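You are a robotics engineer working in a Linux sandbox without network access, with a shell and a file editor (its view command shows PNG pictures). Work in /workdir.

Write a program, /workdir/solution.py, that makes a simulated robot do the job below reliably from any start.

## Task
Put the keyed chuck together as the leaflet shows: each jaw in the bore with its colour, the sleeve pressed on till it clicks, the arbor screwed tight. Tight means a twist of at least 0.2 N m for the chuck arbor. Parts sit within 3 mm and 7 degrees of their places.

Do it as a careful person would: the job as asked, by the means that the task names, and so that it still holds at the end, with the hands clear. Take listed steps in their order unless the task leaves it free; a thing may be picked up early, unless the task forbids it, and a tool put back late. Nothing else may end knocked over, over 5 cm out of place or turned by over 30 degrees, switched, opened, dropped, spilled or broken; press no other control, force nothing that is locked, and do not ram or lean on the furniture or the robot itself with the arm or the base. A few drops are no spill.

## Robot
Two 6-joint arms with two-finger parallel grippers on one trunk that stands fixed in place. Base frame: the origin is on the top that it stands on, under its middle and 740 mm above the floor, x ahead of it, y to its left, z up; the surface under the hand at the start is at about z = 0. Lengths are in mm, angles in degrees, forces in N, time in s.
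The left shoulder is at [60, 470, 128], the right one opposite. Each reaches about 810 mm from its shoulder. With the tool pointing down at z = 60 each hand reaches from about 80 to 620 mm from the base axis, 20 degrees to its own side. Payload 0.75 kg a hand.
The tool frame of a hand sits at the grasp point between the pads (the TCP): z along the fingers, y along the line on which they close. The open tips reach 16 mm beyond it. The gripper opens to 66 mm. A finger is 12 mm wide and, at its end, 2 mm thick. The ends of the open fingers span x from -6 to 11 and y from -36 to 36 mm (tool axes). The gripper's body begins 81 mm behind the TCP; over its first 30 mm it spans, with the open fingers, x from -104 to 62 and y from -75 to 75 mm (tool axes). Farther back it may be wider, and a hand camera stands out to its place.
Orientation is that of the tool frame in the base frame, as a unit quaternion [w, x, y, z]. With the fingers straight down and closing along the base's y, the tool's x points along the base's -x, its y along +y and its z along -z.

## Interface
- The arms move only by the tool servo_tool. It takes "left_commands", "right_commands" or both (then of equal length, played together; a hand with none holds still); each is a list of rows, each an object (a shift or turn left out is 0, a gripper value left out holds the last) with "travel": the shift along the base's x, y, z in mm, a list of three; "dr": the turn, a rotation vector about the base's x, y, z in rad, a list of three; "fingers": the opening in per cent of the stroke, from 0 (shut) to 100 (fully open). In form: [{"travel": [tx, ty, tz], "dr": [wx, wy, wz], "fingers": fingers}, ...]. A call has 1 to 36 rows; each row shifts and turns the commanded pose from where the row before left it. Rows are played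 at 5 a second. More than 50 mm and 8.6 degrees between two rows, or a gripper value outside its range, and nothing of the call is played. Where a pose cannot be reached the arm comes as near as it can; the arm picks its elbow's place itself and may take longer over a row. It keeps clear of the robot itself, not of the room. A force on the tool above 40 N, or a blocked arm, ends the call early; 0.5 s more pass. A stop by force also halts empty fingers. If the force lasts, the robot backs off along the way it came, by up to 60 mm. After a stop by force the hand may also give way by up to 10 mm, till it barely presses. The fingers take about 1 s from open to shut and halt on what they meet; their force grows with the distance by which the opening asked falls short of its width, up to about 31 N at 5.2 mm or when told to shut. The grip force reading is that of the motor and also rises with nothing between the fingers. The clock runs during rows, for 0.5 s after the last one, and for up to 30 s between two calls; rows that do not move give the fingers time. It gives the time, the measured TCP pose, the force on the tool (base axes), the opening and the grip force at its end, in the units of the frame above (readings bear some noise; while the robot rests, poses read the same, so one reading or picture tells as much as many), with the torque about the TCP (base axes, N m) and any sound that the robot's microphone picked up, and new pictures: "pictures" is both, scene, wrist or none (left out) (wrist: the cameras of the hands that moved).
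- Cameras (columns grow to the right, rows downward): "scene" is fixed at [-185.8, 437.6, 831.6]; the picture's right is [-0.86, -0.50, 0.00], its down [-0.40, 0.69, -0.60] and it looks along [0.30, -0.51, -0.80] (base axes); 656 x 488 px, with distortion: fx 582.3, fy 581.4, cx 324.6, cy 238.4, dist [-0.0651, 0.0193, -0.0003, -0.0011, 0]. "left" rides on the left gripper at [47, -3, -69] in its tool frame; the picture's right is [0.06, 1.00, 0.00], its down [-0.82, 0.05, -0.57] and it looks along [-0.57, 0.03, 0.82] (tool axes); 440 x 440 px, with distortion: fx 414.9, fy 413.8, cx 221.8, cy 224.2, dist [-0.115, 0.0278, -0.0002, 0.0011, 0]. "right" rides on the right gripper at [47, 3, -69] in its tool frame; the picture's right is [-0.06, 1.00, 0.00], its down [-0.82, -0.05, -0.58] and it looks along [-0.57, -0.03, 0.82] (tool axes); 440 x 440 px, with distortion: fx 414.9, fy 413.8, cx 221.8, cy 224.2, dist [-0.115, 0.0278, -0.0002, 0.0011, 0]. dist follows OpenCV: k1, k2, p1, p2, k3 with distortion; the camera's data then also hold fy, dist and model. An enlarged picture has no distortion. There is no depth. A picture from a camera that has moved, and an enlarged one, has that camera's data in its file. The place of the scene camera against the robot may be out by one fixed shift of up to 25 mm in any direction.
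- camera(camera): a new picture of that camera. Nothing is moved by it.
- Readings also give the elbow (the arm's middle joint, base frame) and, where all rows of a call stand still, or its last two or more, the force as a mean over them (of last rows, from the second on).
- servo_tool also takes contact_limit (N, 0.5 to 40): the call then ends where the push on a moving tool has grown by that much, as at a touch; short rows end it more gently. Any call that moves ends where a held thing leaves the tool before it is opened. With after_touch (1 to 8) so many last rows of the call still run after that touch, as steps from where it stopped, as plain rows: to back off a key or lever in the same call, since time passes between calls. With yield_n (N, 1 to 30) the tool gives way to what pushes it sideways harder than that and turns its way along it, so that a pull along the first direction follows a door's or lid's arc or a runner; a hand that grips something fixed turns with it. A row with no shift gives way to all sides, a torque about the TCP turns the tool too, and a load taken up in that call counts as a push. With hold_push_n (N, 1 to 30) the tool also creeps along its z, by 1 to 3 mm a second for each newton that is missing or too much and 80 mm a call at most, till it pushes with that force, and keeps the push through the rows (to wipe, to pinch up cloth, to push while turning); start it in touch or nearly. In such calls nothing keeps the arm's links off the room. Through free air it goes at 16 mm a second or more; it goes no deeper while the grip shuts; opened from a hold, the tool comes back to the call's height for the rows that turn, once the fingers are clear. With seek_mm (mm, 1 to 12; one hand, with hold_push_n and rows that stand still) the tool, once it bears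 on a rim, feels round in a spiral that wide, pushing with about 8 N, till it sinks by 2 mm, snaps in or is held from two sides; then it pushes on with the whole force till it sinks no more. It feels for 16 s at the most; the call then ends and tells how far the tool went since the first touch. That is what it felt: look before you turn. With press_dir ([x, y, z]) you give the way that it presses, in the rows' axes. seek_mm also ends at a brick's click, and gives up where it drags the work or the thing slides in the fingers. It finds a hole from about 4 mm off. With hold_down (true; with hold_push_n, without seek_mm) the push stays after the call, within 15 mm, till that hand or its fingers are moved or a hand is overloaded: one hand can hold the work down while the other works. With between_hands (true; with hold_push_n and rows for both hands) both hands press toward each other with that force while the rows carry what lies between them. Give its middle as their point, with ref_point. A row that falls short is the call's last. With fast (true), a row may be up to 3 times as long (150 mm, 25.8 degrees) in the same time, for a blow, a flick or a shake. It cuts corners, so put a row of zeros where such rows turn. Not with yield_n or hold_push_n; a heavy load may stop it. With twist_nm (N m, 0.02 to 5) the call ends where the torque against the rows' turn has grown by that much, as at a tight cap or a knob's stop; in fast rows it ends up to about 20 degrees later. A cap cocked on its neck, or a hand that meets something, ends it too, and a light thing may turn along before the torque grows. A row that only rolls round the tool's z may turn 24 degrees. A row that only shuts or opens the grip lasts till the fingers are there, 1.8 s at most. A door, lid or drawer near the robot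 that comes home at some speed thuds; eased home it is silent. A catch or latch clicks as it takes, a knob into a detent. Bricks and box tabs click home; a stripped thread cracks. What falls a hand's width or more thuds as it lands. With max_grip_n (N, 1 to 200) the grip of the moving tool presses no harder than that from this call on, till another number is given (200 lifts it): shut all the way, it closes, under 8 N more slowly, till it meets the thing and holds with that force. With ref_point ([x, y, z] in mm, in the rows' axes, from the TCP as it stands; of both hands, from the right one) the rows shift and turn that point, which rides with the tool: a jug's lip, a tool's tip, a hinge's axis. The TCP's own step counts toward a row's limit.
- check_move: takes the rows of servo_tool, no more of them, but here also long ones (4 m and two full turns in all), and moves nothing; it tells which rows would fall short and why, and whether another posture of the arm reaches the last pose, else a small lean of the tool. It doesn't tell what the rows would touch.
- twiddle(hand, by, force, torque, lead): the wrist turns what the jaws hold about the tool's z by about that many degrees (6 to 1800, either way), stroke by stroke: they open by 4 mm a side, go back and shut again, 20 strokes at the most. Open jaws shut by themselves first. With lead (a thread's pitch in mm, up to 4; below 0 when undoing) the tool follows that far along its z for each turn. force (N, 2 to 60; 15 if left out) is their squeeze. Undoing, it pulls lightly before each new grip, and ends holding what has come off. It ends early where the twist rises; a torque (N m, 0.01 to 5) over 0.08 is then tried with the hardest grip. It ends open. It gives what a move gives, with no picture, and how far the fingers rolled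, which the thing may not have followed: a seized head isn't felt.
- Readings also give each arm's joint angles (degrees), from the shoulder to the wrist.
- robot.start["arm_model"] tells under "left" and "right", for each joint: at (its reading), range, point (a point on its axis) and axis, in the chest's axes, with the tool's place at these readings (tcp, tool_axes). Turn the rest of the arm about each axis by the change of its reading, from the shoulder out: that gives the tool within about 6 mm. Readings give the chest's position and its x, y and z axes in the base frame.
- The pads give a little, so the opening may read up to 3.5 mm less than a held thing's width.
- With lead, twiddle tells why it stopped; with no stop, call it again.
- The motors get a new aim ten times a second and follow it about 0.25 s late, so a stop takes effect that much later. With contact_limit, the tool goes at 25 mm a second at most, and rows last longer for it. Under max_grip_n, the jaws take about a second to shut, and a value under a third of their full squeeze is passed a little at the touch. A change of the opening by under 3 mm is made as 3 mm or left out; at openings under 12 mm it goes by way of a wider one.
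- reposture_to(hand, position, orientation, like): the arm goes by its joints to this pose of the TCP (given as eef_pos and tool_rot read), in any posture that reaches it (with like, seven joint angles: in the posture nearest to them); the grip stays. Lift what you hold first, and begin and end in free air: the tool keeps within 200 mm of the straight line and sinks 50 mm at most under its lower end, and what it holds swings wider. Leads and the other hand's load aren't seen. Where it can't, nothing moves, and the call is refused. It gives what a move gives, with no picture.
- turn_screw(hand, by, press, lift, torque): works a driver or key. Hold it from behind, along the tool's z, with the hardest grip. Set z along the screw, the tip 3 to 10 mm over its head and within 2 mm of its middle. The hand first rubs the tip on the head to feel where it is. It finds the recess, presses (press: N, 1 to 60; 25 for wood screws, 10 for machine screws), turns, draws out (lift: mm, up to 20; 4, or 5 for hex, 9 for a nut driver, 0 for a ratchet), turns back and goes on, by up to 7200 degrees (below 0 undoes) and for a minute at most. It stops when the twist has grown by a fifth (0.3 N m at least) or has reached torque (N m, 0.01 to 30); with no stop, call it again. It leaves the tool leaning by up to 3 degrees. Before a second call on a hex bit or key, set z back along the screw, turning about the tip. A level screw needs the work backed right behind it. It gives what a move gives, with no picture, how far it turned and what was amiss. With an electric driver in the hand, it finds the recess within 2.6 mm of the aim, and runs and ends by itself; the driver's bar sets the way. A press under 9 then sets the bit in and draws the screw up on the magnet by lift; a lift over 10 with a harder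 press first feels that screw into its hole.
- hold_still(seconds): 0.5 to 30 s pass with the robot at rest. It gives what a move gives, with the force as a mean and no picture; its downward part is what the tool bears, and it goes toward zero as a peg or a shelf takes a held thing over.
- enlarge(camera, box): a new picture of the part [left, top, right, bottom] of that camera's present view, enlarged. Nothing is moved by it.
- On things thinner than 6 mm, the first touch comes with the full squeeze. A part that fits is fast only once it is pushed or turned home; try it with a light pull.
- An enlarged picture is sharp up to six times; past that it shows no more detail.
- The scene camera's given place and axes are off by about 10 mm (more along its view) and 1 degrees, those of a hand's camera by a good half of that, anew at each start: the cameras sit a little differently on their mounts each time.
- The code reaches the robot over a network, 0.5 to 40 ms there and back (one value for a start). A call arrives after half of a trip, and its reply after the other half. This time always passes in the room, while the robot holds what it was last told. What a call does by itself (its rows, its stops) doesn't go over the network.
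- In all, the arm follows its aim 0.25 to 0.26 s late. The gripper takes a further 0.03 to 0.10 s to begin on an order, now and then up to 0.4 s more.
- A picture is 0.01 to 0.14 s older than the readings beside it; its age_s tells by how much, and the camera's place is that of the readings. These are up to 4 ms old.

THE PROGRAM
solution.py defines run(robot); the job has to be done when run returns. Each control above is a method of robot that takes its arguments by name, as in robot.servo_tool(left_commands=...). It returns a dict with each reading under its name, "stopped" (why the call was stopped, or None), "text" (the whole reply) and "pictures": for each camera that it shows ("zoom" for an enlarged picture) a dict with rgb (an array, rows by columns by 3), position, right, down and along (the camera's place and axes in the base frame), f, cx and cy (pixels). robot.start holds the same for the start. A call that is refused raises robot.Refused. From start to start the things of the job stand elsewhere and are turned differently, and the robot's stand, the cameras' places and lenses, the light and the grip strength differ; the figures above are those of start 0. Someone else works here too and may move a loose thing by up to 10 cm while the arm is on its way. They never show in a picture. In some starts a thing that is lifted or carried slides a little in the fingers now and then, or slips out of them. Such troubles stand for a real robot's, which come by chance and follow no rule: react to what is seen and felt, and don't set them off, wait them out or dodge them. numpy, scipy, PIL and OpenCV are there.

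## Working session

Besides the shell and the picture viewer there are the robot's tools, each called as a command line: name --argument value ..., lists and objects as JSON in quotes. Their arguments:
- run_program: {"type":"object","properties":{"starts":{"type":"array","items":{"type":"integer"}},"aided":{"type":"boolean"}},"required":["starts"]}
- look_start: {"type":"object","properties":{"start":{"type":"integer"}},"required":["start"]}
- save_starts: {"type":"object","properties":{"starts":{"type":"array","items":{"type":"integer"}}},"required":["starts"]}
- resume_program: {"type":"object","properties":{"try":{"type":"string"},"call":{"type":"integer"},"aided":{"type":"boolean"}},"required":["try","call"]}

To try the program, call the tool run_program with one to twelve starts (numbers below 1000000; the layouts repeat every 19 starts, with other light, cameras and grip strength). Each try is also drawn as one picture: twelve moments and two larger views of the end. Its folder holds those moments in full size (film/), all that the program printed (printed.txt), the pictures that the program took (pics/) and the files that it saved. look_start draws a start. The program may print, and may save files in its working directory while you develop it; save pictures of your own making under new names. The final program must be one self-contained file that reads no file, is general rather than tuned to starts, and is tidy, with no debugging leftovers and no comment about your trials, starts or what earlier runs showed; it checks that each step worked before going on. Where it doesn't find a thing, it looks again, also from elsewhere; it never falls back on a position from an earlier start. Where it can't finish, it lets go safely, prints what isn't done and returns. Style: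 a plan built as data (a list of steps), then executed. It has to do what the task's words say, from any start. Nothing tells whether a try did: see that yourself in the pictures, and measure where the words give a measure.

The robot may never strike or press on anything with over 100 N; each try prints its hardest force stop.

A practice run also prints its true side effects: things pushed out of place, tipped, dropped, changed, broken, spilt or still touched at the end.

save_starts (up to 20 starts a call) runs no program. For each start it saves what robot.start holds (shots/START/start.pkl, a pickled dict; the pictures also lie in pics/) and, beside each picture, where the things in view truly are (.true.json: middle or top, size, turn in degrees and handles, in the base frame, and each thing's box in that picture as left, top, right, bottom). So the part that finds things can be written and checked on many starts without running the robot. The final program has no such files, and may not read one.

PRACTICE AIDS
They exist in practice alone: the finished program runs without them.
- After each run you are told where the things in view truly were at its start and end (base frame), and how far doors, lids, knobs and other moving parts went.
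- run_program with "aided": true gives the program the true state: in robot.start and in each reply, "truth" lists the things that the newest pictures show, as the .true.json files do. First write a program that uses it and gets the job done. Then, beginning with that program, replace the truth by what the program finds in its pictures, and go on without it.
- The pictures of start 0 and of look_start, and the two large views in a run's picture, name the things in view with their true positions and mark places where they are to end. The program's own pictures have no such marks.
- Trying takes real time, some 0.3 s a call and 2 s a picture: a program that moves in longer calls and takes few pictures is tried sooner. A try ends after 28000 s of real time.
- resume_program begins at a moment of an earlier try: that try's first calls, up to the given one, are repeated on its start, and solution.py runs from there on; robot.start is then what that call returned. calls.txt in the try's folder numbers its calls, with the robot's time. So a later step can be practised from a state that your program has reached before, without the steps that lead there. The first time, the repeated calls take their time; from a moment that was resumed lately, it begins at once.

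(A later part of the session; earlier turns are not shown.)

```bash
cd /workdir && cat src/h_job.py
```

```text
# ---------------------------------------------------------------- the job

SCAN = [(205, 95), (85, 95), (85, 0), (205, 0), (205, -95), (85, -95)]
CLOSE_SCAN = [(260, 120), (170, 130), (70, 120), (70, 40), (170, 50), (260, 40), (260, -40), (170, -50), (70, -40), (70, -120), (170, -130),
              (260, -120)]


class Job:
    def __init__(self, robot):
        self.hands = {name: Hand(robot, name) for name in SIDES}
        self.calibration = Calibration({name: hand.model for name, hand in self.hands.items()})
        self.world, self.place, self.boards, self.overview, self.done = World(), None, {}, {}, set()

    # ------------------------------------------------------------ getting about

    def go(self, hand, pose, width=None):
        for other in self.hands.values():
            if other is not hand and other.side * other.pose[1, 3] < 370:
                self.park(other)
        hand.play(route(self.world, hand, pose, width))

    def park(self, hand):
        hand.play(route(self.world, hand, overhead(210, 410 * hand.side, 260, 10)), pace=45)

    def look_at(self, hand, target, distance, tilt, unlike=(), skip=()):
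        self.go(hand, viewpoint(self.world, hand, target, distance, tilt, unlike, skip), STROKE)
        if hand.width < STROKE - 5:
            hand.spread(STROKE)
        return hand.look()

    # ------------------------------------------------------------ finding things

    def survey(self):
        """Finds the fingers, the body, the boards and the leaflet, and learns the arms' errors."""
        for hand in self.hands.values():
            hand.play(hand.straight(shift(220, hand.pose[1, 3], 280) @ DOWN, overhead(210, 410 * hand.side, 260, 10), step=40), pace=45)
        for hand in self.hands.values():
            spots = ((110, 320), (195, 300), (195, 170), (100, 170), (190, 20))
            views = self.overview[hand.name] = self.sweep(hand, [(x, y * hand.side) for x, y in spots], 265)
            hand.eye, share = find_fingers([view.picture for view in views], hand.model.mount, hand.width)
            if share < .5:
                raise Trouble('the %s fingers were not made out' % hand.name)
            self.measure(hand)
            self.find_board(hand)
        for hand in self.hands.values():
            self.see_body(self.look_at(hand, apply(self.world.body, 55 * Z), 200, 24, (), [BODY]))
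        self.find_leaflet()

    def sweep(self, hand, spots, height):
        """Pictures from above those of the spots that the hand can get to."""
        views = []
        for x, y in spots:
            poses = np.array([overhead(x + aside, y, height + rise, lean)
                              for rise in (0, 35) for aside in (0, -25, 25, -50, 50) for lean in (35, 26, 16)])
            free = (joint_margin(hand.joints(poses)) > 1) & (self.world.hand_room(poses, hand.width) > 20)
            with contextlib.suppress(Trouble):
                if free.any():
                    self.go(hand, poses[free.argmax()])
                    views.append(hand.look())
        return views

    def measure(self, hand):
        """Learns an arm's errors from several looks at the body."""
        self.place, views = None, []
        if not any(self.see_body(view) is not None for view in self.overviews(hand.name)[::-1]):
            raise Trouble('the chuck body was not found')
        self.find_leaflet()
        for tilt in (24, 36, 24, 36):
            views.append(self.look_at(hand, apply(self.world.body, 55 * Z), 215, tilt, views, [BODY]))
            self.see_body(views[-1])

    def overviews(self, *names):
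        return [self.hands[name].place_view(view) for name in names for view in self.overview[name]]

    def find_leaflet(self):
        views = [view for view in self.overviews(*self.overview) if view.pose[0, 3] > 150]
        match = find_flat(views, LEAFLET, (200, 420, -220, 220), [], range(-130, -49, 2))
        self.world.fixed['leaflet'] = LEAFLET, match.pose

    def find_board(self, hand):
        """Finds the board on a hand's side, which serves as a further landmark."""
        shape, calibration = JAW_BOARD if hand.side > 0 else SLEEVE_BOARD, self.calibration
        board = find_flat(self.overviews(hand.name), shape, (0, 280, *sorted(hand.side * np.array([80, 360]))), [(BODY, self.world.body)])
        if board.share < .45:
            raise Trouble('the board on the %s was not found' % hand.name)
        place = calibration.new_place(board.pose)
        self.boards[hand.name + ' board'] = shape, place
        for view in self.overview[hand.name][:4]:
            hand.place_view(view)
            match = fit([view], shape, view.slide(shape, calibration.pose(place), 20, scales=np.arange(.96, 1.041, .01)), (1.5, 5))
            if match.share > .55:
                calibration.add(calibration.sighting(view, match, place))
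        self.update()

    def update(self):
        self.world.move_body(self.calibration.pose(self.place))
        self.world.fixed.update({name: (shape, self.calibration.pose(place)) for name, (shape, place) in self.boards.items()})

    def body_covers(self, view, pose):
        hand = view.hand
        return self.world.fitted(pose) + ([(hand.held.shape, view.grip @ hand.hold)] if hand.held else [])

    def see_body(self, view, search=True):
        """The body's pose as a view shows it, or None. What is seen also improves the arm's model."""
        world, calibration, covers, match = self.world, self.calibration, functools.partial(self.body_covers, view), None
        if self.place is not None:
            guess = view.slide(BODY, world.body, 14 if search else 6, covers(world.body))
            match = fit([view], BODY, world.body, (1.5, 4) if search else (.5, 1.2), covers(guess), guess=guess)
        if search and (match is None or match.share < .55 or match.count < 60):
            match = max(filter(None, (match, find_body(view, covers))), key=quality, default=None)
        if match is None or match.share < .45 or match.count < 60 or angle(match.pose[:3, 2], Z) > 12:
            return None
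        if self.place is None or calibration.surprise(calibration.sighting(view, match, self.place)) > 9:
            if not search:
                return None
            self.place = calibration.new_place(match.pose)
        calibration.add(calibration.sighting(view, match, self.place))
        self.update()
        view.hand.place_view(view)
        return fit([view], BODY, world.body, (.15, (.7, .7, .4)), covers(world.body), (4, 3, 2), slop=(.01, .05)).pose

    def seek_body(self, hand):
        """Looks for the body over the middle of the table, best with an empty hand."""
        for other in sorted(self.hands.values(), key=lambda other: (other.held is not None, other is not hand)):
            for y in (0, 70, -70):
                if any(self.see_body(view) is not None for view in self.sweep(other, [(170, y)], 250)):
                    return
        raise Trouble('the chuck body was not found')

    def sight_body(self, hand, goal):
        """Looks at the body with the hand turned as at a pose near it, from where it shows past the hand's load."""
        world, view, options = self.world, copy.copy(self.overview[hand.name][0]), []
        offsets = lattice(*[np.arange(-66, 67, 22)] * 2, (0, 20, 45, 70))
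        poses = np.array([shift(offset) @ goal for offset in offsets])
        free = (world.load_room(hand, poses, hand.width) > 9) & (joint_margin(hand.joints(poses)) > 0)
        for distance, k in sorted(zip(norm(offsets[free], axis=1) / 40, np.flatnonzero(free))):
            if options and min(options)[0] < distance - 6:
                break
            view.grip, view.pose, view.covers = poses[k], poses[k] @ hand.eye, [(fingers_shape(hand.width), poses[k])]
            options.append((distance - min(len(view.outline(BODY, world.body, self.body_covers(view, world.body))) / 40, 6), k))
        if not options:
            raise Trouble('no place from which the %s hand can see the chuck' % hand.name)
        self.go(hand, poses[min(options)[1]])
        view = hand.look()
        if hand.held:
            self.see_hold(hand, view)
        return self.see_body(view)

    def approach(self, hand, goal):
        """Makes sure of the body from near a pose given in its frame; tells whether it stands where it was thought to."""
        before = self.world.body
        if self.sight_body(hand, before @ goal) is None:
            self.seek_body(hand)
            return False
        return alike(self.world.body, before, 8, 4)

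    def scan(self, hand, middle, parts, spots=SCAN):
        """Looks for parts on the stretch of the table about y = middle: quickly for those that show clearly, then thoroughly."""
        world, box = self.world, (-70, 340, middle - 205, middle + 205)
        views = self.sweep(hand, [(x, middle + hand.side * y) for x, y in spots], 170)
        for known, floors, places, least in (([*world.fixed.values(), (BODY, world.body)], (0, 9), 4, .52), ([], FLOORS, 12, .33)):
            chart = Chart(views, box, 1.7, known)
            allowed = world.clearance(np.dstack([chart.grid, np.full(chart.grid.shape[:2], 25)]), JAW_BOARD, SLEEVE_BOARD, *world.parts) > 4
            for part in parts:
                if part.pose is None:
                    for other in world.parts:
                        if other.pose is not None and (known or other.shape is part.shape):
                            chart.forget(apply(other.pose, other.shape.points))
                    merit, covers = functools.partial(world.merit, part), world.things()
                    matches = find_part(chart, part.shape, ways_to_lie(part.shape, rests(part.kind, floors), 15), covers, merit, places, 7, allowed)
                    matches += [fit(views, part.shape, pose, (3, 2), covers, (5, 3, 2)) for pose in world.holders(part)]
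                    part.leads = [match.pose for match in sorted(matches, key=merit, reverse=True)[:3] if merit(match) > least]
                    part.pose = part.leads.pop(0) if part.leads else None

    def find_parts(self):
        for hand in self.hands.values():
            self.scan(hand, 245 * hand.side, [part for part in self.world.parts if part.side == hand.name])

    def nearer_hand(self, part, y):
        return self.hands[part.side if abs(y) < 110 else 'left' if y > 0 else 'right']

    def locate(self, part):
        """Makes sure of a part's pose; where it is not as expected, the table is searched."""
        stretches = sorted((245, 0, -245), key=lambda y: abs(y - part.last_y))
        for middle in (None, *stretches):
            if middle is not None:
                self.scan(self.nearer_hand(part, middle), middle, [part], CLOSE_SCAN)
            while part.pose is not None:
                if self.examine(self.nearer_hand(part, part.middle()[1]), part):
                    part.last_y, part.leads = part.middle()[1], []
                    return
                part.pose = part.leads.pop(0) if part.leads else None
        part.on_body = part.seat = free_seats(self.world, part)[0] if part.seat is None else part.seat
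        raise Trouble('the %s was not found on the table' % part.name)

    def examine(self, hand, part):
        """Takes two close looks at where a part is thought to be; tells whether it is there."""
        world, middle, views = self.world, part.middle(), []
        for tilt in (12, 36):
            views.append(self.look_at(hand, middle, 165, tilt, views, [part.shape]))
        covers, merit = world.things(part), functools.partial(world.merit, part)
        chart = Chart(views, (middle[0] - 55, middle[0] + 55, middle[1] - 55, middle[1] + 55), 1)
        near, floors = norm(chart.grid - middle[:2], axis=2) < 22, FLOORS[:2 + (norm((middle - world.body[:3, 3])[:2]) < 90)]
        matches = find_part(chart, part.shape, [[part.pose]], covers, merit, 1, 1, near)
        if part.kind == 'half' or max(map(merit, matches), default=0) < .6:
            matches += find_part(chart, part.shape, ways_to_lie(part.shape, rests(part.kind, floors), 12), covers, merit, 2, 10, near)
        matches = [match for match in matches if merit(match) > .42]
        if matches:
            part.pose = world.grounded(part, max(matches, key=merit).pose)
        return bool(matches)

    # ------------------------------------------------------------ taking a part

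    def pick(self, hand, part, grasp, grip):
        """Takes a part and lifts it."""
        hold = inv(grip) @ part.pose
        self.go(hand, grip @ shift(0, 0, -30), opening(grasp.width))
        hand.spread(opening(grasp.width))
        view, covers = hand.look(), self.world.things(part)
        match = fit([view], part.shape, part.pose, (1.5, 1.5), covers, (6, 4, 3, 2), slop=(.01, .05),
                    guess=view.slide(part.shape, part.pose, 16, covers))
        if quality(match) < .35 or gap(match.pose, part.pose)[0] > 8:
            raise Trouble('the %s is no longer where it was' % part.name)
        grip = hand.reachable(match.pose @ inv(hold))
        hand.play(hand.straight(grip @ shift(0, 0, -14)), pace=12)
        hand.settle(grip @ shift(0, 0, -14), within=1.5)
        hand.play(hand.straight(grip), pace=6)
        hand.settle(grip, within=1.1, weights=(1, 1, 1))
        hand.squeeze(part.force)
        if not grasp.width - 5 < hand.width < grasp.width + 2:
            hand.spread(opening(grasp.width))
            self.withdraw(hand)
            raise Trouble('the fingers did not close properly on the %s' % part.name)
        hold = inv(hand.pose) @ match.pose
        hand.take(part, grasp, shift(0, apply(inv(grip) @ match.pose, grasp.site)[1] - apply(hold, grasp.site)[1], 0) @ hold)
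        rise = part.pose[:3, 2] * 34 if part.kind in ('jaw', 'arbor') and part.pose[2, 2] > .9 else 22 * Z
        fitted, part.pose, part.on_body = part.on_body is not None, None, None
        if fitted:
            self.draw_back(hand)
        else:
            part.seat = None
            hand.play(hand.straight(hand.reachable(shift(rise) @ hand.pose)), pace=8)
        self.see_hold(hand, hand.look())

    def see_hold(self, hand, view):
        """Finds how the part lies between the fingers; one that has shifted there gets a new first hold."""
        part, view = hand.held, copy.copy(view)
        if hand.lost_hold():
            raise Trouble('the %s slipped out of the fingers' % part.name)
        view.covers = [*view.covers, (BODY, self.world.body), *self.world.fitted(self.world.body)]
        hold, found = fit_hold(view, part.shape, hand.first_hold, hand.hold), find_hold(view, part.shape, hand.hold, hand.grasp.site)
        clarity, rival = evidence(view, part.shape, hold), evidence(view, part.shape, found)
        if rival > max(1.15 * clarity + (1.5 if clarity < .75 * hand.clarity else 6), 9):
            hand.first_hold, hold, clarity = found, found, rival
        if clarity > 4:
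            hand.hold, hand.clarity = hold, clarity

    # ------------------------------------------------------------ bringing it to the chuck
< truncated lines 261-365 >
...locate(part)
            move = best_move(self.world, self.hands.values(), part)
            self.pick(move.hand, part, move.grasp, move.grip)
            if move.rest is None:
                return move.hand
            self.set_down(move.hand, [move.rest])
        raise Trouble('the %s does not come to lie so that it can be fitted' % part.name)

    def reject(self, part, fault):
        """Takes a badly fitted part off the chuck again."""
        self.done.discard(part.name)
        move = min(takings(self.world, self.hands.values(), part), key=lambda move: move.cost)
        if move.cost < NEVER / 9:
            self.pick(move.hand, part, move.grasp, move.grip)
        raise Trouble('the %s %s' % (part.name, fault))

    def install(self, name):
        """Brings a part onto its seat and makes sure of it there."""
        world, part = self.world, self.world.part(name)
        if part.on_body is None:
            if part.kind == 'half' and all(half.on_body is None for half in world.halves()):
                choose_nut_seats(world, self.hands)
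            hand = self.fetch(part)
            self.lower(hand, part)
            part.on_body = part.seat
            self.let_go(hand)
        if not self.seated(part):
            self.reject(part, 'does not sit in its place')

    # ------------------------------------------------------------ work at the chuck

    def hand_at_chuck(self):
        return min(self.hands.values(), key=lambda hand: norm(hand.pose[:3, 3] - self.world.body[:3, 3]))

    def inspect(self, *parts):
        """Finds how parts sit on the chuck; one that is not there has to be fetched anew."""
        world, hand, views = self.world, self.hand_at_chuck(), []
        world.move_body(world.body)
        target = np.mean([part.middle() for part in parts], 0)
        target[2] = apply(parts[0].pose, parts[0].shape.points)[:, 2].max() - 25 * (parts[0].kind == 'arbor')
        for tilt in (24, 40):
            views.append(self.look_at(hand, target, 155, tilt, views, [part.shape for part in parts]))
            if self.see_body(views[-1]) is None and len(views) == 1:
                self.seek_body(hand)
                raise Trouble('the chuck body was not where it had been')
        views = [hand.place_view(view) for view in views]
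        for part in parts:
            guesses = [part.pose] + [world.body @ part.seat @ offset for offset in STRAYS[part.kind]]
            match = max((fit(views, part.shape, guess, (4, 2.5), world.things(part), (6, 4, 3, 2)) for guess in guesses), key=quality)
            part.pose, part.on_body = match.pose, inv(world.body) @ match.pose
            if quality(match) < .3:
                part.pose, part.on_body, part.last_y = None, None, world.body[1, 3]
                self.done.discard(part.name)
                raise Trouble('the %s is not on the chuck' % part.name)

    def seated(self, part):
        """Whether a part sits well enough for the next step; a jaw or the ring that hangs is pressed down."""
        distance, degrees = {'jaw': (2.5, 7), 'half': (9, 20), 'sleeve': (11, 8), 'ring': (1.8, 5), 'arbor': (10, 7)}[part.kind]
        for _ in range(2):
            self.inspect(part)
            if part.astray()[0] < distance and part.astray()[1] < degrees:
                if part.kind in ('jaw', 'ring'):
                    part.on_body = part.seat
                return True
            if part.kind not in ('jaw', 'ring') or part.astray()[1] > 12 or norm((inv(part.seat) @ part.on_body)[:2, 3]) > 3:
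                break
            self.press(part, 2 if part.kind == 'jaw' else 22, 8)
        return False

    def come_to(self, hand, pose, width):
        """Brings the empty fingers to a pose in the body's frame; returns the body's pose as it shows from there."""
        for _ in range(3):
            before = self.world.body
            self.go(hand, before @ pose @ shift(0, 0, -25), width)
            hand.spread(width)
            body = self.see_body(hand.look())
            if body is None and not self.approach(hand, pose @ shift(0, 0, -25)):
                continue
            if alike(self.world.body, before, 5, 4):
                if body is None:
                    body = self.world.body
                    self.go(hand, body @ pose @ shift(0, 0, -25))
                hand.play(hand.straight(body @ pose), pace=6)
                hand.settle(body @ pose, within=1, weights=(1, 1, .7))
                return body
        raise Trouble('the chuck body does not keep still')

    def press(self, part, width, force):
        """Pushes on the top of a part on the chuck with both fingertips, ever harder, till it snaps or the force is reached."""
        world, hand = self.world, self.hand_at_chuck()
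        top = part.on_body @ shift(0, 0, part.shape.points[:, 2].max() + 6)
        poses = np.array([top @ turn(Z, spin) @ turn(Y, lean) @ DOWN @ shift(np.clip(-lean / 3, -5, 5), 0, -TIP)
                          for spin, lean in lattice(range(0, 360, 15), range(-40, 41, 5))])
        cost = 3 * (1 + poses[:, 2, 2]) + np.abs(hand.joints(world.body @ poses) - hand.q).max(1) / 90
        for offset in (shift(-10 * top[:3, 2]) @ poses, poses @ shift(0, 0, -25)):
            cost += pose_costs(world, hand, world.body @ offset, (width,), part, need=-1)
        if cost.min() >= NEVER / 9:
            raise Trouble('the %s cannot be pressed' % part.name)
        body = self.come_to(hand, poses[cost.argmin()], width)
        pose, way, hand.heard = body @ poses[cost.argmin()], -(body @ top)[:3, 2], ''
        for push in np.r_[4, 4, 4, 4, np.arange(8, force + 1, 4)]:
            goal = shift(way * (-hand.miss(pose, TIP * Z) @ way)) @ pose
            if not hand.play([hand.joints(goal)], touching=True, push=(push * way, TIP * Z)) or 'snap' in hand.heard:
                break
        hand.relax()
        hand.play(hand.straight(pose), pace=6)
        return 'snap' in hand.heard

    def close_nut(self):
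        """Brings the halves together round the jaws and turns their split to where the leaflet shows it."""
        world, halves = self.world, self.world.halves()
        if world.part('sleeve').on_body is not None:
            return
        for attempt in range(8):
            self.inspect(*halves)
            for half in halves:
                if angle(half.on_body[:3, 2], Z) > 8 or half.on_body[2, 3] > COLLAR + 3:
                    self.reject(half, 'does not lie on the collar')
            yaws = wrap(np.array([heading(half.on_body[:3, 0]) for half in halves]), 180)
            yaw = yaws[0] + wrap(yaws[1] - yaws[0], 180) / 2
            gape, slip, _ = halves[0].on_body[:3, :3].T @ (halves[0].on_body - halves[1].on_body)[:3, 3]
            gape, sweep = max(gape, 0), -yaw * (abs(yaw) > 3 + attempt / 4)
            if not sweep and np.hypot(gape, slip) < 1.1 + attempt / 6:
                for half in halves:
                    half.on_body = half.seat = min(nut_seats(yaw), key=lambda seat: gap(seat, half.on_body)[1])
                return
            self.grip_nut(yaw, sweep, heading((gape, slip)))
        raise Trouble('the nut does not close')

    def grip_nut(self, yaw, sweep, offset):
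        """Turns the nut by `sweep`, or else just closes the fingers to its width, from the side to which its halves are offset.

        Under a firm grip the halves slide past each other, unless it is square to their split or along it.
        """
        def bias(azimuths):
            square = np.abs(wrap(azimuths - 90, 180))
            return NEVER * ((square > 11) & (square < 84)) + square / 30 if sweep else (wrap(azimuths - 90 - offset, 180) / 15) ** 2

        world, halves, centre = self.world, self.world.halves(), shift(0, 0, COLLAR + 6) @ turn(Z, yaw)
        sweeps = [(sweep, 0), (sweep / 2, 6), (sweep / 4, 12)]
        hand, grips = best_orbit(world, self.hands, world.body @ centre, 12.5, (STROKE, 52), halves, sweeps, bias)
        body = self.come_to(hand, centre @ grips[0], STROKE)
        if sweep:
            hand.squeeze(10)
            hand.play([hand.joints(body @ centre @ grip) for grip in grips[1:]], pace=20, touching=True, twist_nm=.4)
            hand.relax()
        else:
            hand.spread(47.2)
        hand.spread(62)
        self.withdraw(hand)
        turned = heading((grips[-1] @ inv(grips[0]))[:3, 0])
        for half in halves:
            half.on_body, half.seats = turn(Z, turned) @ half.on_body, nut_seats(yaw + turned)
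            half.seat = min(half.seats, key=lambda seat: gap(seat, half.on_body)[1])

    def click_sleeve(self):
        """Presses the sleeve on till it clicks."""
        sleeve = self.world.part('sleeve')
        clicked = any('snap' in hand.heard for hand in self.hands.values())
        for _ in range(3):
            clicked = clicked or self.press(sleeve, 38, 32)
            self.inspect(sleeve)
            if clicked:
                break
        if sleeve.astray()[0] > 2.5:
            self.reject(sleeve, 'does not go home')
        if not clicked:
            print('the sleeve was pressed fully down, but no click was heard')
        sleeve.on_body = sleeve.seat

    def screw(self, turns):
        """Turns the arbor in, stroke by stroke, by so many turns or till it resists twice running; tells whether it did."""
        world, arbor, stops = self.world, self.world.part('arbor'), 0
        height = arbor.on_body[2, 3]
        hand, grips = best_orbit(world, self.hands, world.body @ shift(0, 0, height + 23.5), 9, (38, 26), [arbor],
                                 [(-sweep, 600 / sweep) for sweep in range(40, 171, 10)])
        sweep = abs(wrap(heading((grips[0] @ inv(grips[-1]))[:3, 0])))
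        axis = self.come_to(hand, shift(0, 0, height + 23.5) @ grips[0], 38)
        for stroke in range(1 + int(turns * 360 / sweep)):
            if stroke % 5 == 4 or stops:
                view = hand.look()
                match = fit([view], ARBOR, axis @ shift(0, 0, height), (.3, (2, 2, .7)), world.things(arbor), slop=(.01, .05))
                if quality(match) > .3:
                    axis = shift(*(match.pose - axis)[:2, 3], 0) @ axis
            poses = axis @ shift(0, 0, height + 23.5) @ grips
            hand.settle(poses[0], (0, 0, 9), 1.6, weights=(1, 1, .8))
            hand.squeeze(200)
            if not 22 < hand.width < 28:
                raise Trouble('the fingers did not close properly on the arbor')
            path = [hand.joints(pose) for pose in poses]
            hand.play(path[1:], pace=42, touching=True, push=(-3 * Z, 9 * Z), twist_nm=.33)
            stops = stops + 1 if 'torque' in (hand.reply['stopped'] or '') else 0
            reached = int(np.argmin([gap(pose, hand.pose)[1] for pose in poses]))
            height = max(height - PITCH * sweep / 360 * reached / (len(poses) - 1), arbor.seat[2, 3])
            arbor.on_body = shift(0, 0, height)
            hand.spread(38)
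            hand.play(path[:max(reached, 1)][::-1], pace=42)
            if stops == 2:
                break
        world.move_body(world.body)
        self.withdraw(hand)
        return stops == 2

    def tighten_arbor(self):
        """Screws the arbor down till it resists, or till the fingers have slipped on it at their hardest grip."""
        arbor, tight = self.world.part('arbor'), False
        for _ in range(6):
            self.inspect(arbor)
            if arbor.astray()[1] > 7:
                self.reject(arbor, 'stands askew')
            thread = max(arbor.on_body[2, 3] - arbor.seat[2, 3], 0)
            if thread < 1.5 and tight:
                return
            tight = self.screw(thread / PITCH + 1.3) or thread < 1.5
        raise Trouble('the arbor does not screw in')

    # ------------------------------------------------------------ after trouble

    def recover(self):
        """Leaves both hands empty and free, with what they held laid down."""
        for hand in self.hands.values():
            hand.balks.append(hand.q)
            hand.relax()
            part = hand.held
            if part and hand.lost_hold():
                hand.held, part.on_body, part.last_y = None, part.seat, hand.pose[1, 3]
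            elif part:
                self.draw_back(hand)
                self.put_away(hand)
            elif hand.reply[hand.name + '_grip_force'] > 4:
                hand.spread(min(hand.width + 12, STROKE))

    def put_away(self, hand):
        """Lays the held part down wherever it can go: in a holder, flat, or else just as it is held."""
        world, part = self.world, hand.held
        try:
            self.set_down(hand, resting_places(world, hand, part))
        except Trouble:
            if hand.held is None or hand.lost_hold():
                raise
            spot = world.free_spot(hand.side, part)
            poses = [turn(Y, lean) @ DOWN @ hand.hold for lean in range(-40, 41, 20)]
            self.set_down(hand, [shift(spot - (*apply(pose, part.shape.middle)[:2], apply(pose, part.shape.points)[:, 2].min())) @ pose for pose in poses])


# ---------------------------------------------------------------- the plan

Step = collections.namedtuple('Step', 'name action arguments relies_on', defaults=[(), None])

PLAN = [
    Step('survey of the table', Job.survey),
    Step('search for the parts', Job.find_parts),
    *(Step(name, Job.install, [name]) for name in ('red jaw', 'yellow jaw', 'blue jaw', 'first nut half', 'second nut half')),
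    Step('closing of the nut', Job.close_nut),
    Step('sleeve', Job.install, ['sleeve'], 'closing of the nut'),
    Step('click of the sleeve', Job.click_sleeve, (), 'closing of the nut'),
    Step('back ring', Job.install, ['back ring']),
    Step('arbor', Job.install, ['arbor']),
    Step('tightening of the arbor', Job.tighten_arbor),
]
TRIES = 7


def execute(job, robot):
    """Works off the plan; after trouble, it goes on with the first step that is not, or no longer, done."""
    setbacks = collections.Counter()
    while len(job.done) < len(PLAN) and max(setbacks.values(), default=0) < TRIES:
        step = next(step for step in PLAN if step.name not in job.done)
        try:
            step.action(job, *step.arguments)
            job.done.add(step.name)
        except (Trouble, robot.Refused) as trouble:
            print('%s: %s' % (step.name, trouble))
            setbacks[step.name] += 1
            job.done.discard(step.relies_on)
            for _ in range(3):
                with contextlib.suppress(Trouble, robot.Refused):
                    job.recover()
                    break


def run(robot):
    job = Job(robot)
    execute(job, robot)
    for hand in job.hands.values():
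        with contextlib.suppress(Trouble, robot.Refused):
            if hand.held:
                job.let_go(hand)
            job.park(hand)
    missing = [step.name for step in PLAN if step.name not in job.done]
    print('not done: ' + ', '.join(missing) if missing else 'the chuck is assembled')
```

```bash
cd /workdir && sed -n 222,345p src/h_job.py
```

```text
        match = fit([view], part.shape, part.pose, (1.5, 1.5), covers, (6, 4, 3, 2), slop=(.01, .05),
                    guess=view.slide(part.shape, part.pose, 16, covers))
        if quality(match) < .35 or gap(match.pose, part.pose)[0] > 8:
            raise Trouble('the %s is no longer where it was' % part.name)
        grip = hand.reachable(match.pose @ inv(hold))
        hand.play(hand.straight(grip @ shift(0, 0, -14)), pace=12)
        hand.settle(grip @ shift(0, 0, -14), within=1.5)
        hand.play(hand.straight(grip), pace=6)
        hand.settle(grip, within=1.1, weights=(1, 1, 1))
        hand.squeeze(part.force)
        if not grasp.width - 5 < hand.width < grasp.width + 2:
            hand.spread(opening(grasp.width))
            self.withdraw(hand)
            raise Trouble('the fingers did not close properly on the %s' % part.name)
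        hold = inv(hand.pose) @ match.pose
        hand.take(part, grasp, shift(0, apply(inv(grip) @ match.pose, grasp.site)[1] - apply(hold, grasp.site)[1], 0) @ hold)
        rise = part.pose[:3, 2] * 34 if part.kind in ('jaw', 'arbor') and part.pose[2, 2] > .9 else 22 * Z
        fitted, part.pose, part.on_body = part.on_body is not None, None, None
        if fitted:
            self.draw_back(hand)
        else:
            part.seat = None
            hand.play(hand.straight(hand.reachable(shift(rise) @ hand.pose)), pace=8)
        self.see_hold(hand, hand.look())

    def see_hold(self, hand, view):
        """Finds how the part lies between the fingers; one that has shifted there gets a new first hold."""
        part, view = hand.held, copy.copy(view)
        if hand.lost_hold():
            raise Trouble('the %s slipped out of the fingers' % part.name)
        view.covers = [*view.covers, (BODY, self.world.body), *self.world.fitted(self.world.body)]
        hold, found = fit_hold(view, part.shape, hand.first_hold, hand.hold), find_hold(view, part.shape, hand.hold, hand.grasp.site)
        clarity, rival = evidence(view, part.shape, hold), evidence(view, part.shape, found)
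        if rival > max(1.15 * clarity + (1.5 if clarity < .75 * hand.clarity else 6), 9):
            hand.first_hold, hold, clarity = found, found, rival
        if clarity > 4:
            hand.hold, hand.clarity = hold, clarity

    # ------------------------------------------------------------ bringing it to the chuck

    def present(self, hand, part):
        """Chooses a seat for the held part and brings the part before it; returns the part's spin."""
        world = self.world
        for _ in range(4):
            cost, [(seat, spin)] = seat_costs(world, hand, part, [hand.grasp._replace(pose=inv(hand.hold))], -1.4)
            if cost[0] >= NEVER / 9:
                raise Trouble('the %s cannot be fitted as it is held' % part.name)
            if self.approach(hand, seat @ part.way[0] @ spin @ inv(hand.hold)):
                break
        else:
            raise Trouble('the chuck body does not keep still')
        part.seat = seat
        self.go(hand, world.body @ seat @ part.way[0] @ spin @ inv(hand.hold))
        return spin

    def aim(self, hand, body, pose, within):
        """Brings the held part to a pose in the body's frame and looks; returns the body's pose as it shows from there."""
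        goal = hand.reachable(body @ pose @ inv(hand.hold))
        if gap(goal, hand.pose)[0] > 4:
            hand.play(hand.straight(goal), pace=8)
        hand.settle(goal, hand.hold[:3, 3], within)
        view = hand.look()
        self.see_hold(hand, view)
        seen = self.see_body(view, search=False)
        return body if seen is None else seen

    def slide_in(self, hand, near, home, force, short=2):
        """Moves the held part along a line in short steps, pushing where it is held up; tells whether it got through."""
        point, length = hand.hold[:3, 3], gap(near, home)[0]
        way = unit(apply(home, point) - apply(near, point))
        for gone in np.r_[np.arange(7, length - 2, 7), length]:
            goal = blend(near, home, gone / length)
            for push in (0, force / 2, force):
                hand.play(hand.straight(goal, step=3), pace=3, touching=True, push=(push * way, point))
                if hand.miss(goal, point) @ way < 2:
                    break
            else:
                break
        through = hand.miss(home, point) @ way < short
        hand.relax()
        return through

    def lower(self, hand, part):
        """Brings the held part onto its seat. If it shifts in the fingers on the way, it is drawn back and presented anew."""
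        planned = None
        for nudge in ((0, 0), (0, 0), (0, 0), (1, 0), (-.5, .9), (-.5, -.9), (-1.4, 0), (.7, -1.2), (.7, 1.2)):
            if planned is None or not alike(hand.hold, planned, 5, 7):
                self.draw_back(hand)
                spin, planned = self.present(hand, part), hand.hold
                far, near, home = (part.seat @ offset @ spin for offset in part.way)
                body = self.aim(hand, self.world.body, far, 2)
            if alike(hand.hold, planned, 5, 7):
                body = self.aim(hand, body, near, 1.5)
            if alike(hand.hold, planned, 5, 7):
                start, goal = (hand.reachable(shift(*nudge, 0) @ body @ pose @ inv(hand.hold)) for pose in (near, home))
                hand.settle(start, hand.hold[:3, 3], part.play, weights=(1, 1, .3))
                through = self.slide_in(hand, start, goal, part.push, part.short)
                self.see_hold(hand, hand.look())
                off = inv(body @ home) @ hand.pose @ hand.hold
                if through and norm(off[:2, 3]) < 4.5 and off[2, 3] < part.short + 3 and angle(off[:3, 2], Z) < 9:
                    return
        raise Trouble('the %s does not go into its place' % part.name)

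    def draw_back(self, hand):
        """Draws the held part clear of its seat, the way it came."""
        part = hand.held
        for offset in part.way[1::-1] if part.seat is not None else ():
            seat, here = self.world.body @ part.seat, (hand.pose @ hand.hold)[:3, 3]
            if norm(offset[:3, 3]) > norm(here - seat[:3, 3]) + 1:
                self.slide_in(hand, hand.pose, hand.reachable(shift((seat @ offset)[:3, 3] - here) @ hand.pose), 8)
        part.seat = None

    def let_go(self, hand):
        part, pose = hand.held, hand.pose @ hand.hold
        hand.spread(min(hand.grasp.width + (4.5 if part.kind == 'jaw' else 7), STROKE))
        hand.held, part.pose = None, pose
        self.withdraw(hand)

    def withdraw(self, hand):
        """Draws the fingers back along themselves, as far as the arm reaches."""
        path = [np.clip(q, JOINT_LOW - 1, JOINT_HIGH + 1) for q in hand.straight(hand.pose @ shift(0, 0, -30))]
        hand.play(path, pace=10)

    def set_down(self, hand, places):
```

```bash
cd /workdir && cat src/g_world.py
```

```text
# ---------------------------------------------------------------- the parts, their grasps and their ways into the chuck

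Grasp = collections.namedtuple('Grasp', 'pose site width cost final')


def grasps_at(sites, width, depths, final=True, extra=0, best=8, aside=2.5, step=7.5):
    """Grasps about sites whose y is the line of closing, at all pitches, with the site at several spots on the pads.

    At a pitch of 35, the camera looks down the site's z. Only a `final` grasp will do for fitting the part.
    """
    return [Grasp(site @ turn(Y, pitch) @ DOWN @ shift(-x, 0, -depth), site[:3, 3], width,
                  extra + final * min(abs(pitch - best) / 30, 2) ** 2 + abs(x) / 4 + (depth - depths[0]) / 2, final)
            for site in sites for pitch in np.arange(180, -180, -step) for depth in depths for x in (0, -aside, aside)]


def jaw_grasps():
    grasps = grasps_at([shift(0, 0, 48)], 9, (10, 13.5)) + grasps_at([shift(0, 0, 46)], 9, (14.5,), extra=5, aside=3.5)
    slants = [angle(grasp.pose[:3, :3] @ (-.51, 0, .86), -Z) for grasp in grasps]
    grasps = [grasp._replace(cost=grasp.cost + 3 * ramp(slant, 22, 4) + 2 * (slant > 48)) for grasp, slant in zip(grasps, slants)]
    askew = [shift(0, 0, z) @ turn(X, skew) for z in (14, 30, 46) for skew in (-20, 0, 20)]
    return grasps + grasps_at(askew, 10, (14,), False, 4, aside=3.5, step=15)


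def half_grasps():
    def wall(roll):
        return [turn(Z, at) @ shift(22.7, 0, 6.5) @ turn(Y, 7 + roll) @ turn(Z, flip) for at in range(-75, 76, 15) for flip in (-90, 90)]

    across = [shift(2.5, 0, 6) @ turn(Z, flip) for flip in (0, 180)]
    askew = [shift(1.2, 0, 6) @ turn(Z, flip + skew) for flip in (0, 180) for skew in (-9, 9)]
    faces = [turn(Z, at) @ shift(22.7, 0, 5) @ turn(X, flip) for at in (-76, 76) for flip in (-90, 90)]
    return (grasps_at(across, 49, (12, 13.5)) + grasps_at(askew, 49, (12.5,), extra=2) + grasps_at(faces, 10, (12, 14), False, 3)
            + grasps_at(wall(0), 3.8, (13,), False, 1.5, step=10) + grasps_at(wall(-15) + wall(15), 4.2, (13,), False, 5, step=12))


def arbor_grasps():
    faces = [shift(9.5, 0, 22) @ turn(Y, 90) @ turn(Z, flip) for flip in (-90, 90)]
    return (grasps_at([shift(0, 0, 22)], 26, (8, 11, 13.5), best=35) + grasps_at([shift(0, 0, 40)], 12, (11, 13.5), False, 2, step=12)
            + grasps_at(faces, 16, (13.5,), False, 3, step=180))


class Part:
    """A loose part. `seats` are its places in the body's frame; `way` gives its offsets from a seat, far to near.

    It is aimed to within `play`, pushed in with `push`, and may stop `short` of the way's end.
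    """

    def __init__(self, name, kind, shape, grasps, seats, way, play, push, short=2, force=200, side='left'):
        self.name, self.kind, self.shape, self.grasps, self.seats, self.way = name, kind, shape, grasps, seats, way
        self.play, self.push, self.short, self.force, self.side = play, push, short, force, side
        self.pose, self.seat, self.on_body = None, None, None
        self.leads, self.last_y = [], 245 * SIDES[side]
        self.spins = np.array([turn(Z, spin) for spin in (range(0, 360, 10) if shape.round else [0])])

    def middle(self):
        return apply(self.pose, self.shape.middle)

    def astray(self):
        """How far the part is from its seat, in mm and degrees."""
        off = inv(self.seat) @ self.on_body
        return norm(apply(off, self.shape.middle) - self.shape.middle), angle(off[:3, 2], Z) if self.shape.round else gap(off, np.eye(4))[1]


def nut_seats(yaw):
    return [shift(0, 0, COLLAR) @ turn(Z, yaw + side) for side in (0, 180)]


def make_parts():
    parts = []
    for colour, azimuth in BORES.items():
        seat = turn(Z, azimuth) @ shift(BORE_RADIUS, 0, COLLAR) @ turn(Y, BORE_LEAN) @ shift(0, 0, -34)
        parts.append(Part(colour + ' jaw', 'jaw', jaw_shape(colour), jaw_grasps(), [seat],
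                          [shift(6, 0, 50), shift(.6, 0, 38), shift(0, 0, 17)], 1, 5, short=4))
    for name in ('first nut half', 'second nut half'):
        parts.append(Part(name, 'half', HALF, half_grasps(), nut_seats(0),
                          [shift(17, 0, 25), shift(14, 0, 2.5), shift(1, 0, 1.5)], .9, 5, force=12))
    parts.append(Part('sleeve', 'sleeve', SLEEVE, grasps_at([shift(0, 0, 26)], 55, (9,), best=22), [shift(0, 0, FLANGE)],
                      [shift(0, 0, 50), shift(0, 0, 19), shift(0, 0, 7)], .7, 12, side='right'))
    parts.append(Part('back ring', 'ring', RING, grasps_at([shift(0, 0, 2.5)], 32, (13.5, 15), best=15), [shift(0, 0, SHOULDER)],
                      [shift(0, 0, 16), shift(0, 0, 6.5), shift(0, 0, 1.5)], .5, 8, side='right'))
    parts.append(Part('arbor', 'arbor', ARBOR, arbor_grasps(), [shift(0, 0, SPIGOT - 13.7)],
                      [shift(0, 0, 28), shift(0, 0, 16.5), shift(0, 0, 7.5)], .5, 6, side='right'))
    return parts


# How a part that has been let go may lie off its seat.
STRAYS = {
    'jaw': [shift(0, 0, z) for z in range(0, 31, 3)],
    'half': [shift(x, y, 0) @ turn(Z, yaw) for x, y, yaw in lattice((-1, 2, 5, 8), (-3, 0, 3), (-12, 0, 12))],
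    'sleeve': [shift(0, 0, z) for z in range(0, 21, 4)],
    'ring': [shift(0, 0, z) for z in (0, 2.5, 5)],
    'arbor': [shift(0, 0, z) for z in range(0, 16, 3)],
}


def column(profile):
    top = max(z for _, z in profile)
    return Shape([], [], [Lathe([(0, 0), *profile, (0, top)])], (0, 0, top / 2), np.hypot(profile[0][0], top / 2))


class World:
    """What is known to stand on the table, and the zones round the arms' bases that the robot keeps its hands out of."""

    def __init__(self):
        self.parts, self.body = make_parts(), None
        post, base = column([(52, 0), (52, 42), (36, 42), (36, 120), (12, 330)]), column([(104, 0), (104, 18), (66, 18), (66, 170)])
        self.fixed = {'post': (post, np.eye(4)), 'left base': (base, shift(60, 470, 0)), 'right base': (base, shift(60, -470, 0))}
        self.zones = [(column([(113, 0), (113, 82), (60, 100)]), shift(60, 470 * side, 0)) for side in SIDES.values()]

    def part(self, name):
        return next(part for part in self.parts if part.name == name)

    def halves(self):
        return [part for part in self.parts if part.kind == 'half']

    def move_body(self, pose):
        self.body = pose
        for part in self.parts:
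            if part.on_body is not None:
                part.pose = pose @ part.on_body

    def fitted(self, body):
        return [(part.shape, body @ part.on_body) for part in self.parts if part.on_body is not None]

    def things(self, *skip):
        body = [(BODY, self.body)] if self.body is not None and BODY not in skip else []
        fixed = [thing for thing in self.fixed.values() if thing[0] not in skip]
        return [*fixed, *body, *((p.shape, p.pose) for p in self.parts if p.pose is not None and p not in skip)]

    def holders(self, part):
        """The poses in which a part stands in the holes, or on the peg, of the boards."""
        spots = {'jaw': [('left board', (x, 45, 9)) for x in (-55, 0, 55)], 'ring': [('right board', (48, -40, 17))],
                 'arbor': [('right board', (10, 45, 11))]}
        return [self.fixed[board][1] @ shift(spot) for board, spot in spots.get(part.kind, ())]

    def free_spot(self, side, part):
        """A flat place on one side, on the table or on a board, with as much room round it as can be had."""
        spots = lattice(np.arange(130, 291, 10), side * np.arange(120, 381, 10), (0, 9))
        ground, air = rings((1, 3), (14, 3), (26, 3), (36, 3), pitch=9), rings((20, 26), (40, 26), (60, 26), pitch=14)
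        flat = np.abs(self.clearance(spots[:, None] + ground, part) - 3).max(1) < 1
        room = self.clearance(spots[:, None] + air, part).min(1)
        return spots[(100 * flat + np.minimum(room, 17) - norm(spots - (205, 260 * side, 0), axis=1) / 15).argmax()]

    def clearance(self, points, *skip, far=25, zones=()):
        """Each point's distance from the table and from the things on it, up to `far`."""
        flat = points.reshape(-1, 3)
        clear = np.minimum(flat[:, 2], far)
        for shape, pose in (*self.things(*skip), *zones):
            offset = flat - apply(pose, shape.middle)
            near = np.flatnonzero(np.einsum('ij,ij->i', offset, offset) < (shape.reach + far) ** 2)
            if len(near):
                clear[near] = np.minimum(clear[near], shape.distance(apply(inv(pose), flat[near])))
        return clear.reshape(points.shape[:-1])

    def room(self, poses, points, *skip, zones=()):
        """The least clearance of the points when carried to each of a stack of poses."""
        least = [self.clearance(points @ np.swapaxes(some[:, :3, :3], 1, 2) + some[:, None, :3, 3], *skip, zones=zones).min(1)
                 for some in np.array_split(poses, 1 + len(poses) // 400) if len(some)]
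        return np.concatenate([np.zeros(0), *least])

    def hand_room(self, poses, width, *skip):
        """Clearance of a hand at each pose; its bulk is kept farther off than its fingers."""
        fingers, bulk = (self.room(poses, points, *skip, zones=self.zones) for points in hand_points(round(width)))
        return np.minimum(fingers, bulk - 3)

    def load_room(self, hand, poses, width):
        """Clearance of a hand, together with what it holds, at each pose."""
        room = self.hand_room(poses, width)
        return room if hand.held is None else np.minimum(room, self.room(poses @ hand.hold, hand.held.shape.points))

    def grounded(self, part, pose):
        """The pose, laid flat if it nearly is, and raised or lowered onto what bears the part."""
        for held in self.holders(part):
            if gap(pose, held)[0] < 4 and angle(pose[:3, 2], Z) < 8:
                return shift(0, 0, held[2, 3] - pose[2, 3]) @ frame(align(pose[:3, 2], Z)[:3, :3] @ pose[:3, :3], pose[:3, 3])
        up = Z * np.sign(pose[2, 2])
        if angle(pose[:3, 2], up) < 6:
            middle = apply(pose, part.shape.middle)
            pose = shift(middle) @ align(pose[:3, 2], up) @ shift(-middle) @ pose
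        rises = np.arange(-5, 5.1, .25)
        free = self.room(np.array([shift(0, 0, rise) @ pose for rise in rises]), part.shape.points, part) > -.2
        return shift(0, 0, rises[free.argmax()]) @ pose if free.any() and not free[0] else pose

    def merit(self, part, match):
        """The quality of a match, less for a pose that floats above, or sinks into, whatever could bear it."""
        points = apply(match.pose, part.shape.points)
        clear = self.clearance(points, part)
        if part.kind in ('jaw', 'arbor') and match.pose[2, 2] > .7:
            clear = np.where(part.shape.points[:, 2] < 24, np.maximum(clear, 0), clear)
        return quality(match) * (1 - .5 * ramp(abs(clear.min()), 2.5, 8))


# ---------------------------------------------------------------- planning

NEVER = 1e6


def pose_costs(world, hand, poses, widths, *skip, need=.8):
    """What it costs to have the hand at each pose with its fingers at each of the widths.

    `need` is the least room that will do, in mm for the hand and in degrees for the joints.
    """
    q = hand.joints(poses)
    margin = joint_margin(q)
    cost = np.where((margin > need) & (poses[:, 2, 2] < -.3), 6 * ramp(margin, 5, -5) + hand.misgivings(q), NEVER)
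    for width in widths:
        live = np.flatnonzero(cost < NEVER)
        room = world.hand_room(poses[live], width, *skip)
        cost[live] += np.where(room > need, 16 * ramp(room, 4, -4) ** 2 + ramp(room, 12, 0), NEVER)
    return cost / len(widths)


def opening(width):
    return min(width + 13, STROKE)


def upright_frame(part, pose):
    """The same pose of a round part, spun so that its own y lies level."""
    if not part.shape.round or abs(pose[2, 2]) > .9999:
        return pose
    return pose @ turn(Z, heading(pose[2, :2]))


def reach_costs(world, hand, part, pose, grasps, need=.4):
    """For each grasp, the cost of taking or leaving the part lying in this pose, and the best pose of the grip."""
    spun = upright_frame(part, pose) @ part.spins
    grips = (spun[None] @ np.array([grasp.pose for grasp in grasps])[:, None]).reshape(-1, 4, 4)
    widths, cost = np.repeat([grasp.width for grasp in grasps], len(spun)), np.full(len(grips), NEVER)
    for width in set(widths):
        live = np.flatnonzero((widths == width) & (np.abs(grips[:, 2, 1]) < .75) & (grips[:, 2, 2] < -.5))
        cost[live] = pose_costs(world, hand, grips[live], (opening(width), width), part, need=need)
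        live = live[cost[live] < NEVER / 9]
        cost[live] += pose_costs(world, hand, grips[live] @ shift(0, 0, -30), (opening(width),), part, need=need) / 2
    cost = (cost + 3 * (1 + grips[:, 2, 2]) + 4 * grips[:, 2, 1] ** 2).reshape(len(grasps), -1)
    return cost.min(1), grips.reshape(len(grasps), -1, 4, 4)[np.arange(len(grasps)), cost.argmin(1)]


def free_seats(world, part):
    return [seat for seat in part.seats if not any(other.seat is not None and other is not part and other.kind == part.kind
                                                   and np.allclose(other.seat, seat) for other in world.parts)]


def seat_costs(world, hand, part, grasps, need=.3):
    """For each grasp, the cost of bringing the part into the chuck, with the best seat and spin."""
    options = [(seat, spin) for seat in free_seats(world, part) for spin in part.spins]
    holds = np.array([grasp.pose for grasp in grasps])[:, None]
    cost = np.repeat([0 if grasp.final else NEVER for grasp in grasps], len(options)).astype(float)
    width = next((grasp.width for grasp in grasps if grasp.final), 0)
    twin = world.halves() if part.kind == 'half' else []
    for offset, back, extra in ((part.way[-1], 0, 4), (part.way[-1], 25, 4), (part.way[0], 0, 0)):
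        poses = (np.array([world.body @ seat @ offset @ spin for seat, spin in options])[None] @ holds).reshape(-1, 4, 4)
        live = np.flatnonzero(cost < NEVER / 9)
        cost[live] += pose_costs(world, hand, poses[live] @ shift(0, 0, -back), (width + extra,), part, *twin, need=need) / 2
    cost += 3 * (1 + poses[:, 2, 2]) + np.abs(hand.joints(poses)[:, 5]) / 150
    cost = cost.reshape(len(grasps), -1)
    return cost.min(1), [options[k] for k in cost.argmin(1)]


def choose_nut_seats(world, hands):
    """Turns the split of the nut from its place as little as it takes for the hands to bring both halves."""
    half, options = copy.copy(world.halves()[0]), []
    grasps = [grasp for grasp in half.grasps if grasp.final and grasp.pose[2, 2] < -.75]
    for yaw in (0, 15, -15, 30, -30, 45, -45, 60, -60):
        if options and min(options)[0] < abs(yaw) / 6 + 3:
            break
        cost = abs(yaw) / 6
        for seat in nut_seats(yaw):
            half.seats = [seat]
            cost += (seat_costs(world, hands[half.side], half, grasps)[0] + [grasp.cost for grasp in grasps]).min()
        options.append((cost, yaw))
    for half in world.halves():
        half.seats = nut_seats(min(options)[1])


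def resting_places(world, hand, part):
    """Poses in which a part can be laid down on the hand's side of the table."""
    ups = {'jaw': [X], 'half': [Z, -X], 'sleeve': [Z, X], 'ring': [Z], 'arbor': [X]}[part.kind]
    spot, taken = world.free_spot(hand.side, part), [other.pose for other in world.parts if other.pose is not None]
    holes = [hole for hole in world.holders(part) if part.kind == 'jaw' and all(gap(hole, other)[0] > 15 for other in taken)]
    poses = sum(ways_to_lie(part.shape, [(up, 0) for up in ups], 30), [])
    return holes + [shift(spot - apply(pose, part.shape.middle) * (1, 1, 0)) @ pose for pose in poses]


Move = collections.namedtuple('Move', 'cost hand grasp grip rest')


def takings(world, hands, part):
    """Each hand's easiest way to take a part, whatever is to follow."""
    for hand in hands:
        cost, grips = reach_costs(world, hand, part, part.pose, part.grasps, 0)
        k = (cost + [grasp.cost for grasp in part.grasps]).argmin()
        yield Move(cost[k] + part.grasps[k].cost, hand, part.grasps[k], grips[k], None)


def best_move(world, hands, part):
    """How to take a part next: for the chuck at once or, where that is awkward, to be laid down at `rest` first."""
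    detour, grasps, moves, able = 7, part.grasps, [], []
    own = np.array([grasp.cost for grasp in grasps])
    for hand in hands:
        now, grips = reach_costs(world, hand, part, part.pose, grasps)
        if now.min() < NEVER / 9:
            now, later = now + own + 3 * (hand.side * part.middle()[1] < 0), seat_costs(world, hand, part, grasps)[0]
            k = (now + later).argmin()
            moves.append(Move((now + later)[k], hand, grasps[k], grips[k], None))
            able.append((hand, now, grips, later))
    for hand, now, grips, later in able:
        if min(move.cost for move in moves) < min(now) + min(own + later) + detour:
            break
        places = resting_places(world, hand, part)
        reach = np.array([reach_costs(world, hand, part, place, grasps)[0] for place in places])
        value = (reach + own + later).min(1)
        for _ in range(2):
            value = np.minimum(value, (reach + own + (reach + value[:, None]).min(0)).min(1) + detour)
        total = now + reach + value[:, None] + detour
        j, k = np.unravel_index(total.argmin(), total.shape)
        moves.append(Move(total[j, k], hand, grasps[k], grips[k], places[j]))
    moves = [move for move in moves if move.cost < NEVER / 9]
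    if not moves:
        raise Trouble('no hand can bring the %s to its place' % part.name)
    return min(moves, key=lambda move: move.cost)


def best_orbit(world, hands, centre, depth, widths, skip, sweeps, bias=np.zeros_like):
    """The hand, and its grips from first to last in the frame of `centre`, for turning something about that frame's z.

    `sweeps` lists turns in degrees with what each costs; `bias` gives the cost of beginning at each azimuth.
    """
    azimuths, leans, options = np.arange(0, 360, 5), np.arange(-40, 41, 5), []

    def grip(azimuth, lean):
        return turn(Z, azimuth) @ turn(Y, lean) @ DOWN @ shift(0, 0, -depth)

    poses = centre @ np.array([grip(azimuth, lean) for lean, azimuth in lattice(leans, azimuths)])
    for name, hand in hands.items():
        cost = (pose_costs(world, hand, poses, widths, *skip, need=.2) + 5 * (1 + poses[:, 2, 2])
                + pose_costs(world, hand, poses @ shift(0, 0, -25), widths[:1], *skip, need=.2) / 2).reshape(len(leans), -1)
        for sweep, extra in sweeps:
            steps = np.int32(np.sign(sweep)) * np.arange(2 + int(abs(sweep) / 5 - .1))
            total = np.max([np.roll(cost, -step, 1) for step in steps], 0) + bias(azimuths) + extra + (hand.side * hand.pose[1, 3] > 370)
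            i, k = np.unravel_index(total.argmin(), total.shape)
            options.append((total[i, k], name, leans[i], azimuths[k], sweep))
    cost, name, lean, azimuth, sweep = min(options)
    if cost >= NEVER / 9:
        raise Trouble('no hand can turn round the chuck')
    return hands[name], np.array([grip(azimuth + gone, lean) for gone in np.linspace(0, sweep, 2 + int(abs(sweep) / 7.5))])


def overhead(x, y, z, lean=35):
    """A pose of the grip; with this lean, the camera looks straight down."""
    return shift(x, y, z) @ turn(Y, lean) @ DOWN


def route(world, hand, goal, width=None):
    """Joint waypoints to a pose, backed off and lifted at both ends as far as it takes to pass clear of everything."""
    width = max(hand.width, width or 0)

    def room(corners):
        """The clearance along a path, and the degrees gone."""
        path = np.vstack([np.linspace(a, b, 2 + int(np.abs(a - b).max() / 2)) for a, b in zip(corners, corners[1:])])
        poses = np.array([hand.pose_at(q) for q in path])
        return world.load_room(hand, poses, width), np.r_[0, np.cumsum(np.abs(np.diff(path, axis=0)).max(1))]

    def free(corners):
        clear, gone = room(corners)
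        first, last = (end - 1 - .3 * abs(end) for end in clear[[0, -1]])
        return (clear >= np.minimum(12, np.minimum(first + gone / 2, last + (gone[-1] - gone) / 2))).all()

    def near(pose):
        return np.clip(hand.joints(pose), JOINT_LOW, JOINT_HIGH)

    def backed_off(pose):
        for distance, way in itertools.product((0, 20, 40, 65), (-pose[:3, 2], Z, pose[:3, 0], -pose[:3, 0])):
            corners = [hand.joints(pose), near(shift(distance * way) @ pose)]
            if room(corners)[0][-1] > 20 and free(corners):
                return hand.pose_at(corners[1])
        return pose

    if joint_margin(hand.joints(goal)) < -1.5:
        raise Trouble('a pose is out of reach')
    for back, via in itertools.product((False, True), ([], [overhead(180, 180 * hand.side, 270, 20)])):
        ends = [backed_off(pose) if back else pose for pose in (hand.pose, goal)]
        for lift in (0, 15, 30, 50, 75, 105, 140):
            floor = min(pose[2, 3] for pose in ends) + lift
            lifted = [shift(0, 0, max(floor - pose[2, 3], lift / 3)) @ pose for pose in ends if lift]
            corners = [*map(near, ends[:back] + lifted[:1] + via + lifted[1:] + ends[1:1 + back]), hand.joints(goal)]
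            if free([hand.q, *corners]):
                return corners
    raise Trouble('no free way for the %s arm' % hand.name)


def viewpoint(world, hand, target, distance, tilt, unlike=(), skip=()):
    """A free pose of the grip that shows the target from about this tilt, and from another side than `unlike`."""
    cameras = np.array([shift(target) @ turn(Z, azimuth) @ turn(Y, lean) @ turn(Z, roll - azimuth - 90) @ DOWN @ shift(0, 0, -distance)
                        for lean in (0, 12, 24, 36, 48) for azimuth in range(0, 360 if lean else 1, 30) for roll in range(0, 360, 30)])
    poses = cameras @ inv(hand.eye)
    q = hand.joints(poses)
    cost = (np.abs(np.degrees(np.arccos(np.clip(-cameras[:, 2, 2], -1, 1))) - tilt) / 8 + np.abs(q - hand.q).max(1) / 45
            + 2 * (1 + poses[:, 2, 2]) + NEVER * (joint_margin(q) < 2) + 2 * ramp(q[:, 2], 70, 40) + hand.misgivings(q))
    for view in unlike:
        cost += 8 * ramp(norm(cameras[:, :3, 2] - unit(target - view.pose[:3, 3]), axis=1), .6, 0)
    around = target + lattice(*[(-8, 8)] * 2, [4])
    for k in np.argsort(cost)[:60]:
        clear = world.hand_room(poses[k:k + 1], STROKE)[0]
        hidden = sum(shape.hides(apply(inv(pose), around), apply(inv(pose), cameras[k, :3, 3])).sum() for shape, pose in world.things(*skip))
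        cost[k] += hidden - 100 + 2 * ramp(clear, 22, 14) if clear > 14 else NEVER
    if cost.min() > 0:
        raise Trouble('no place from which the %s hand can look' % hand.name)
    return poses[cost.argmin()]
```

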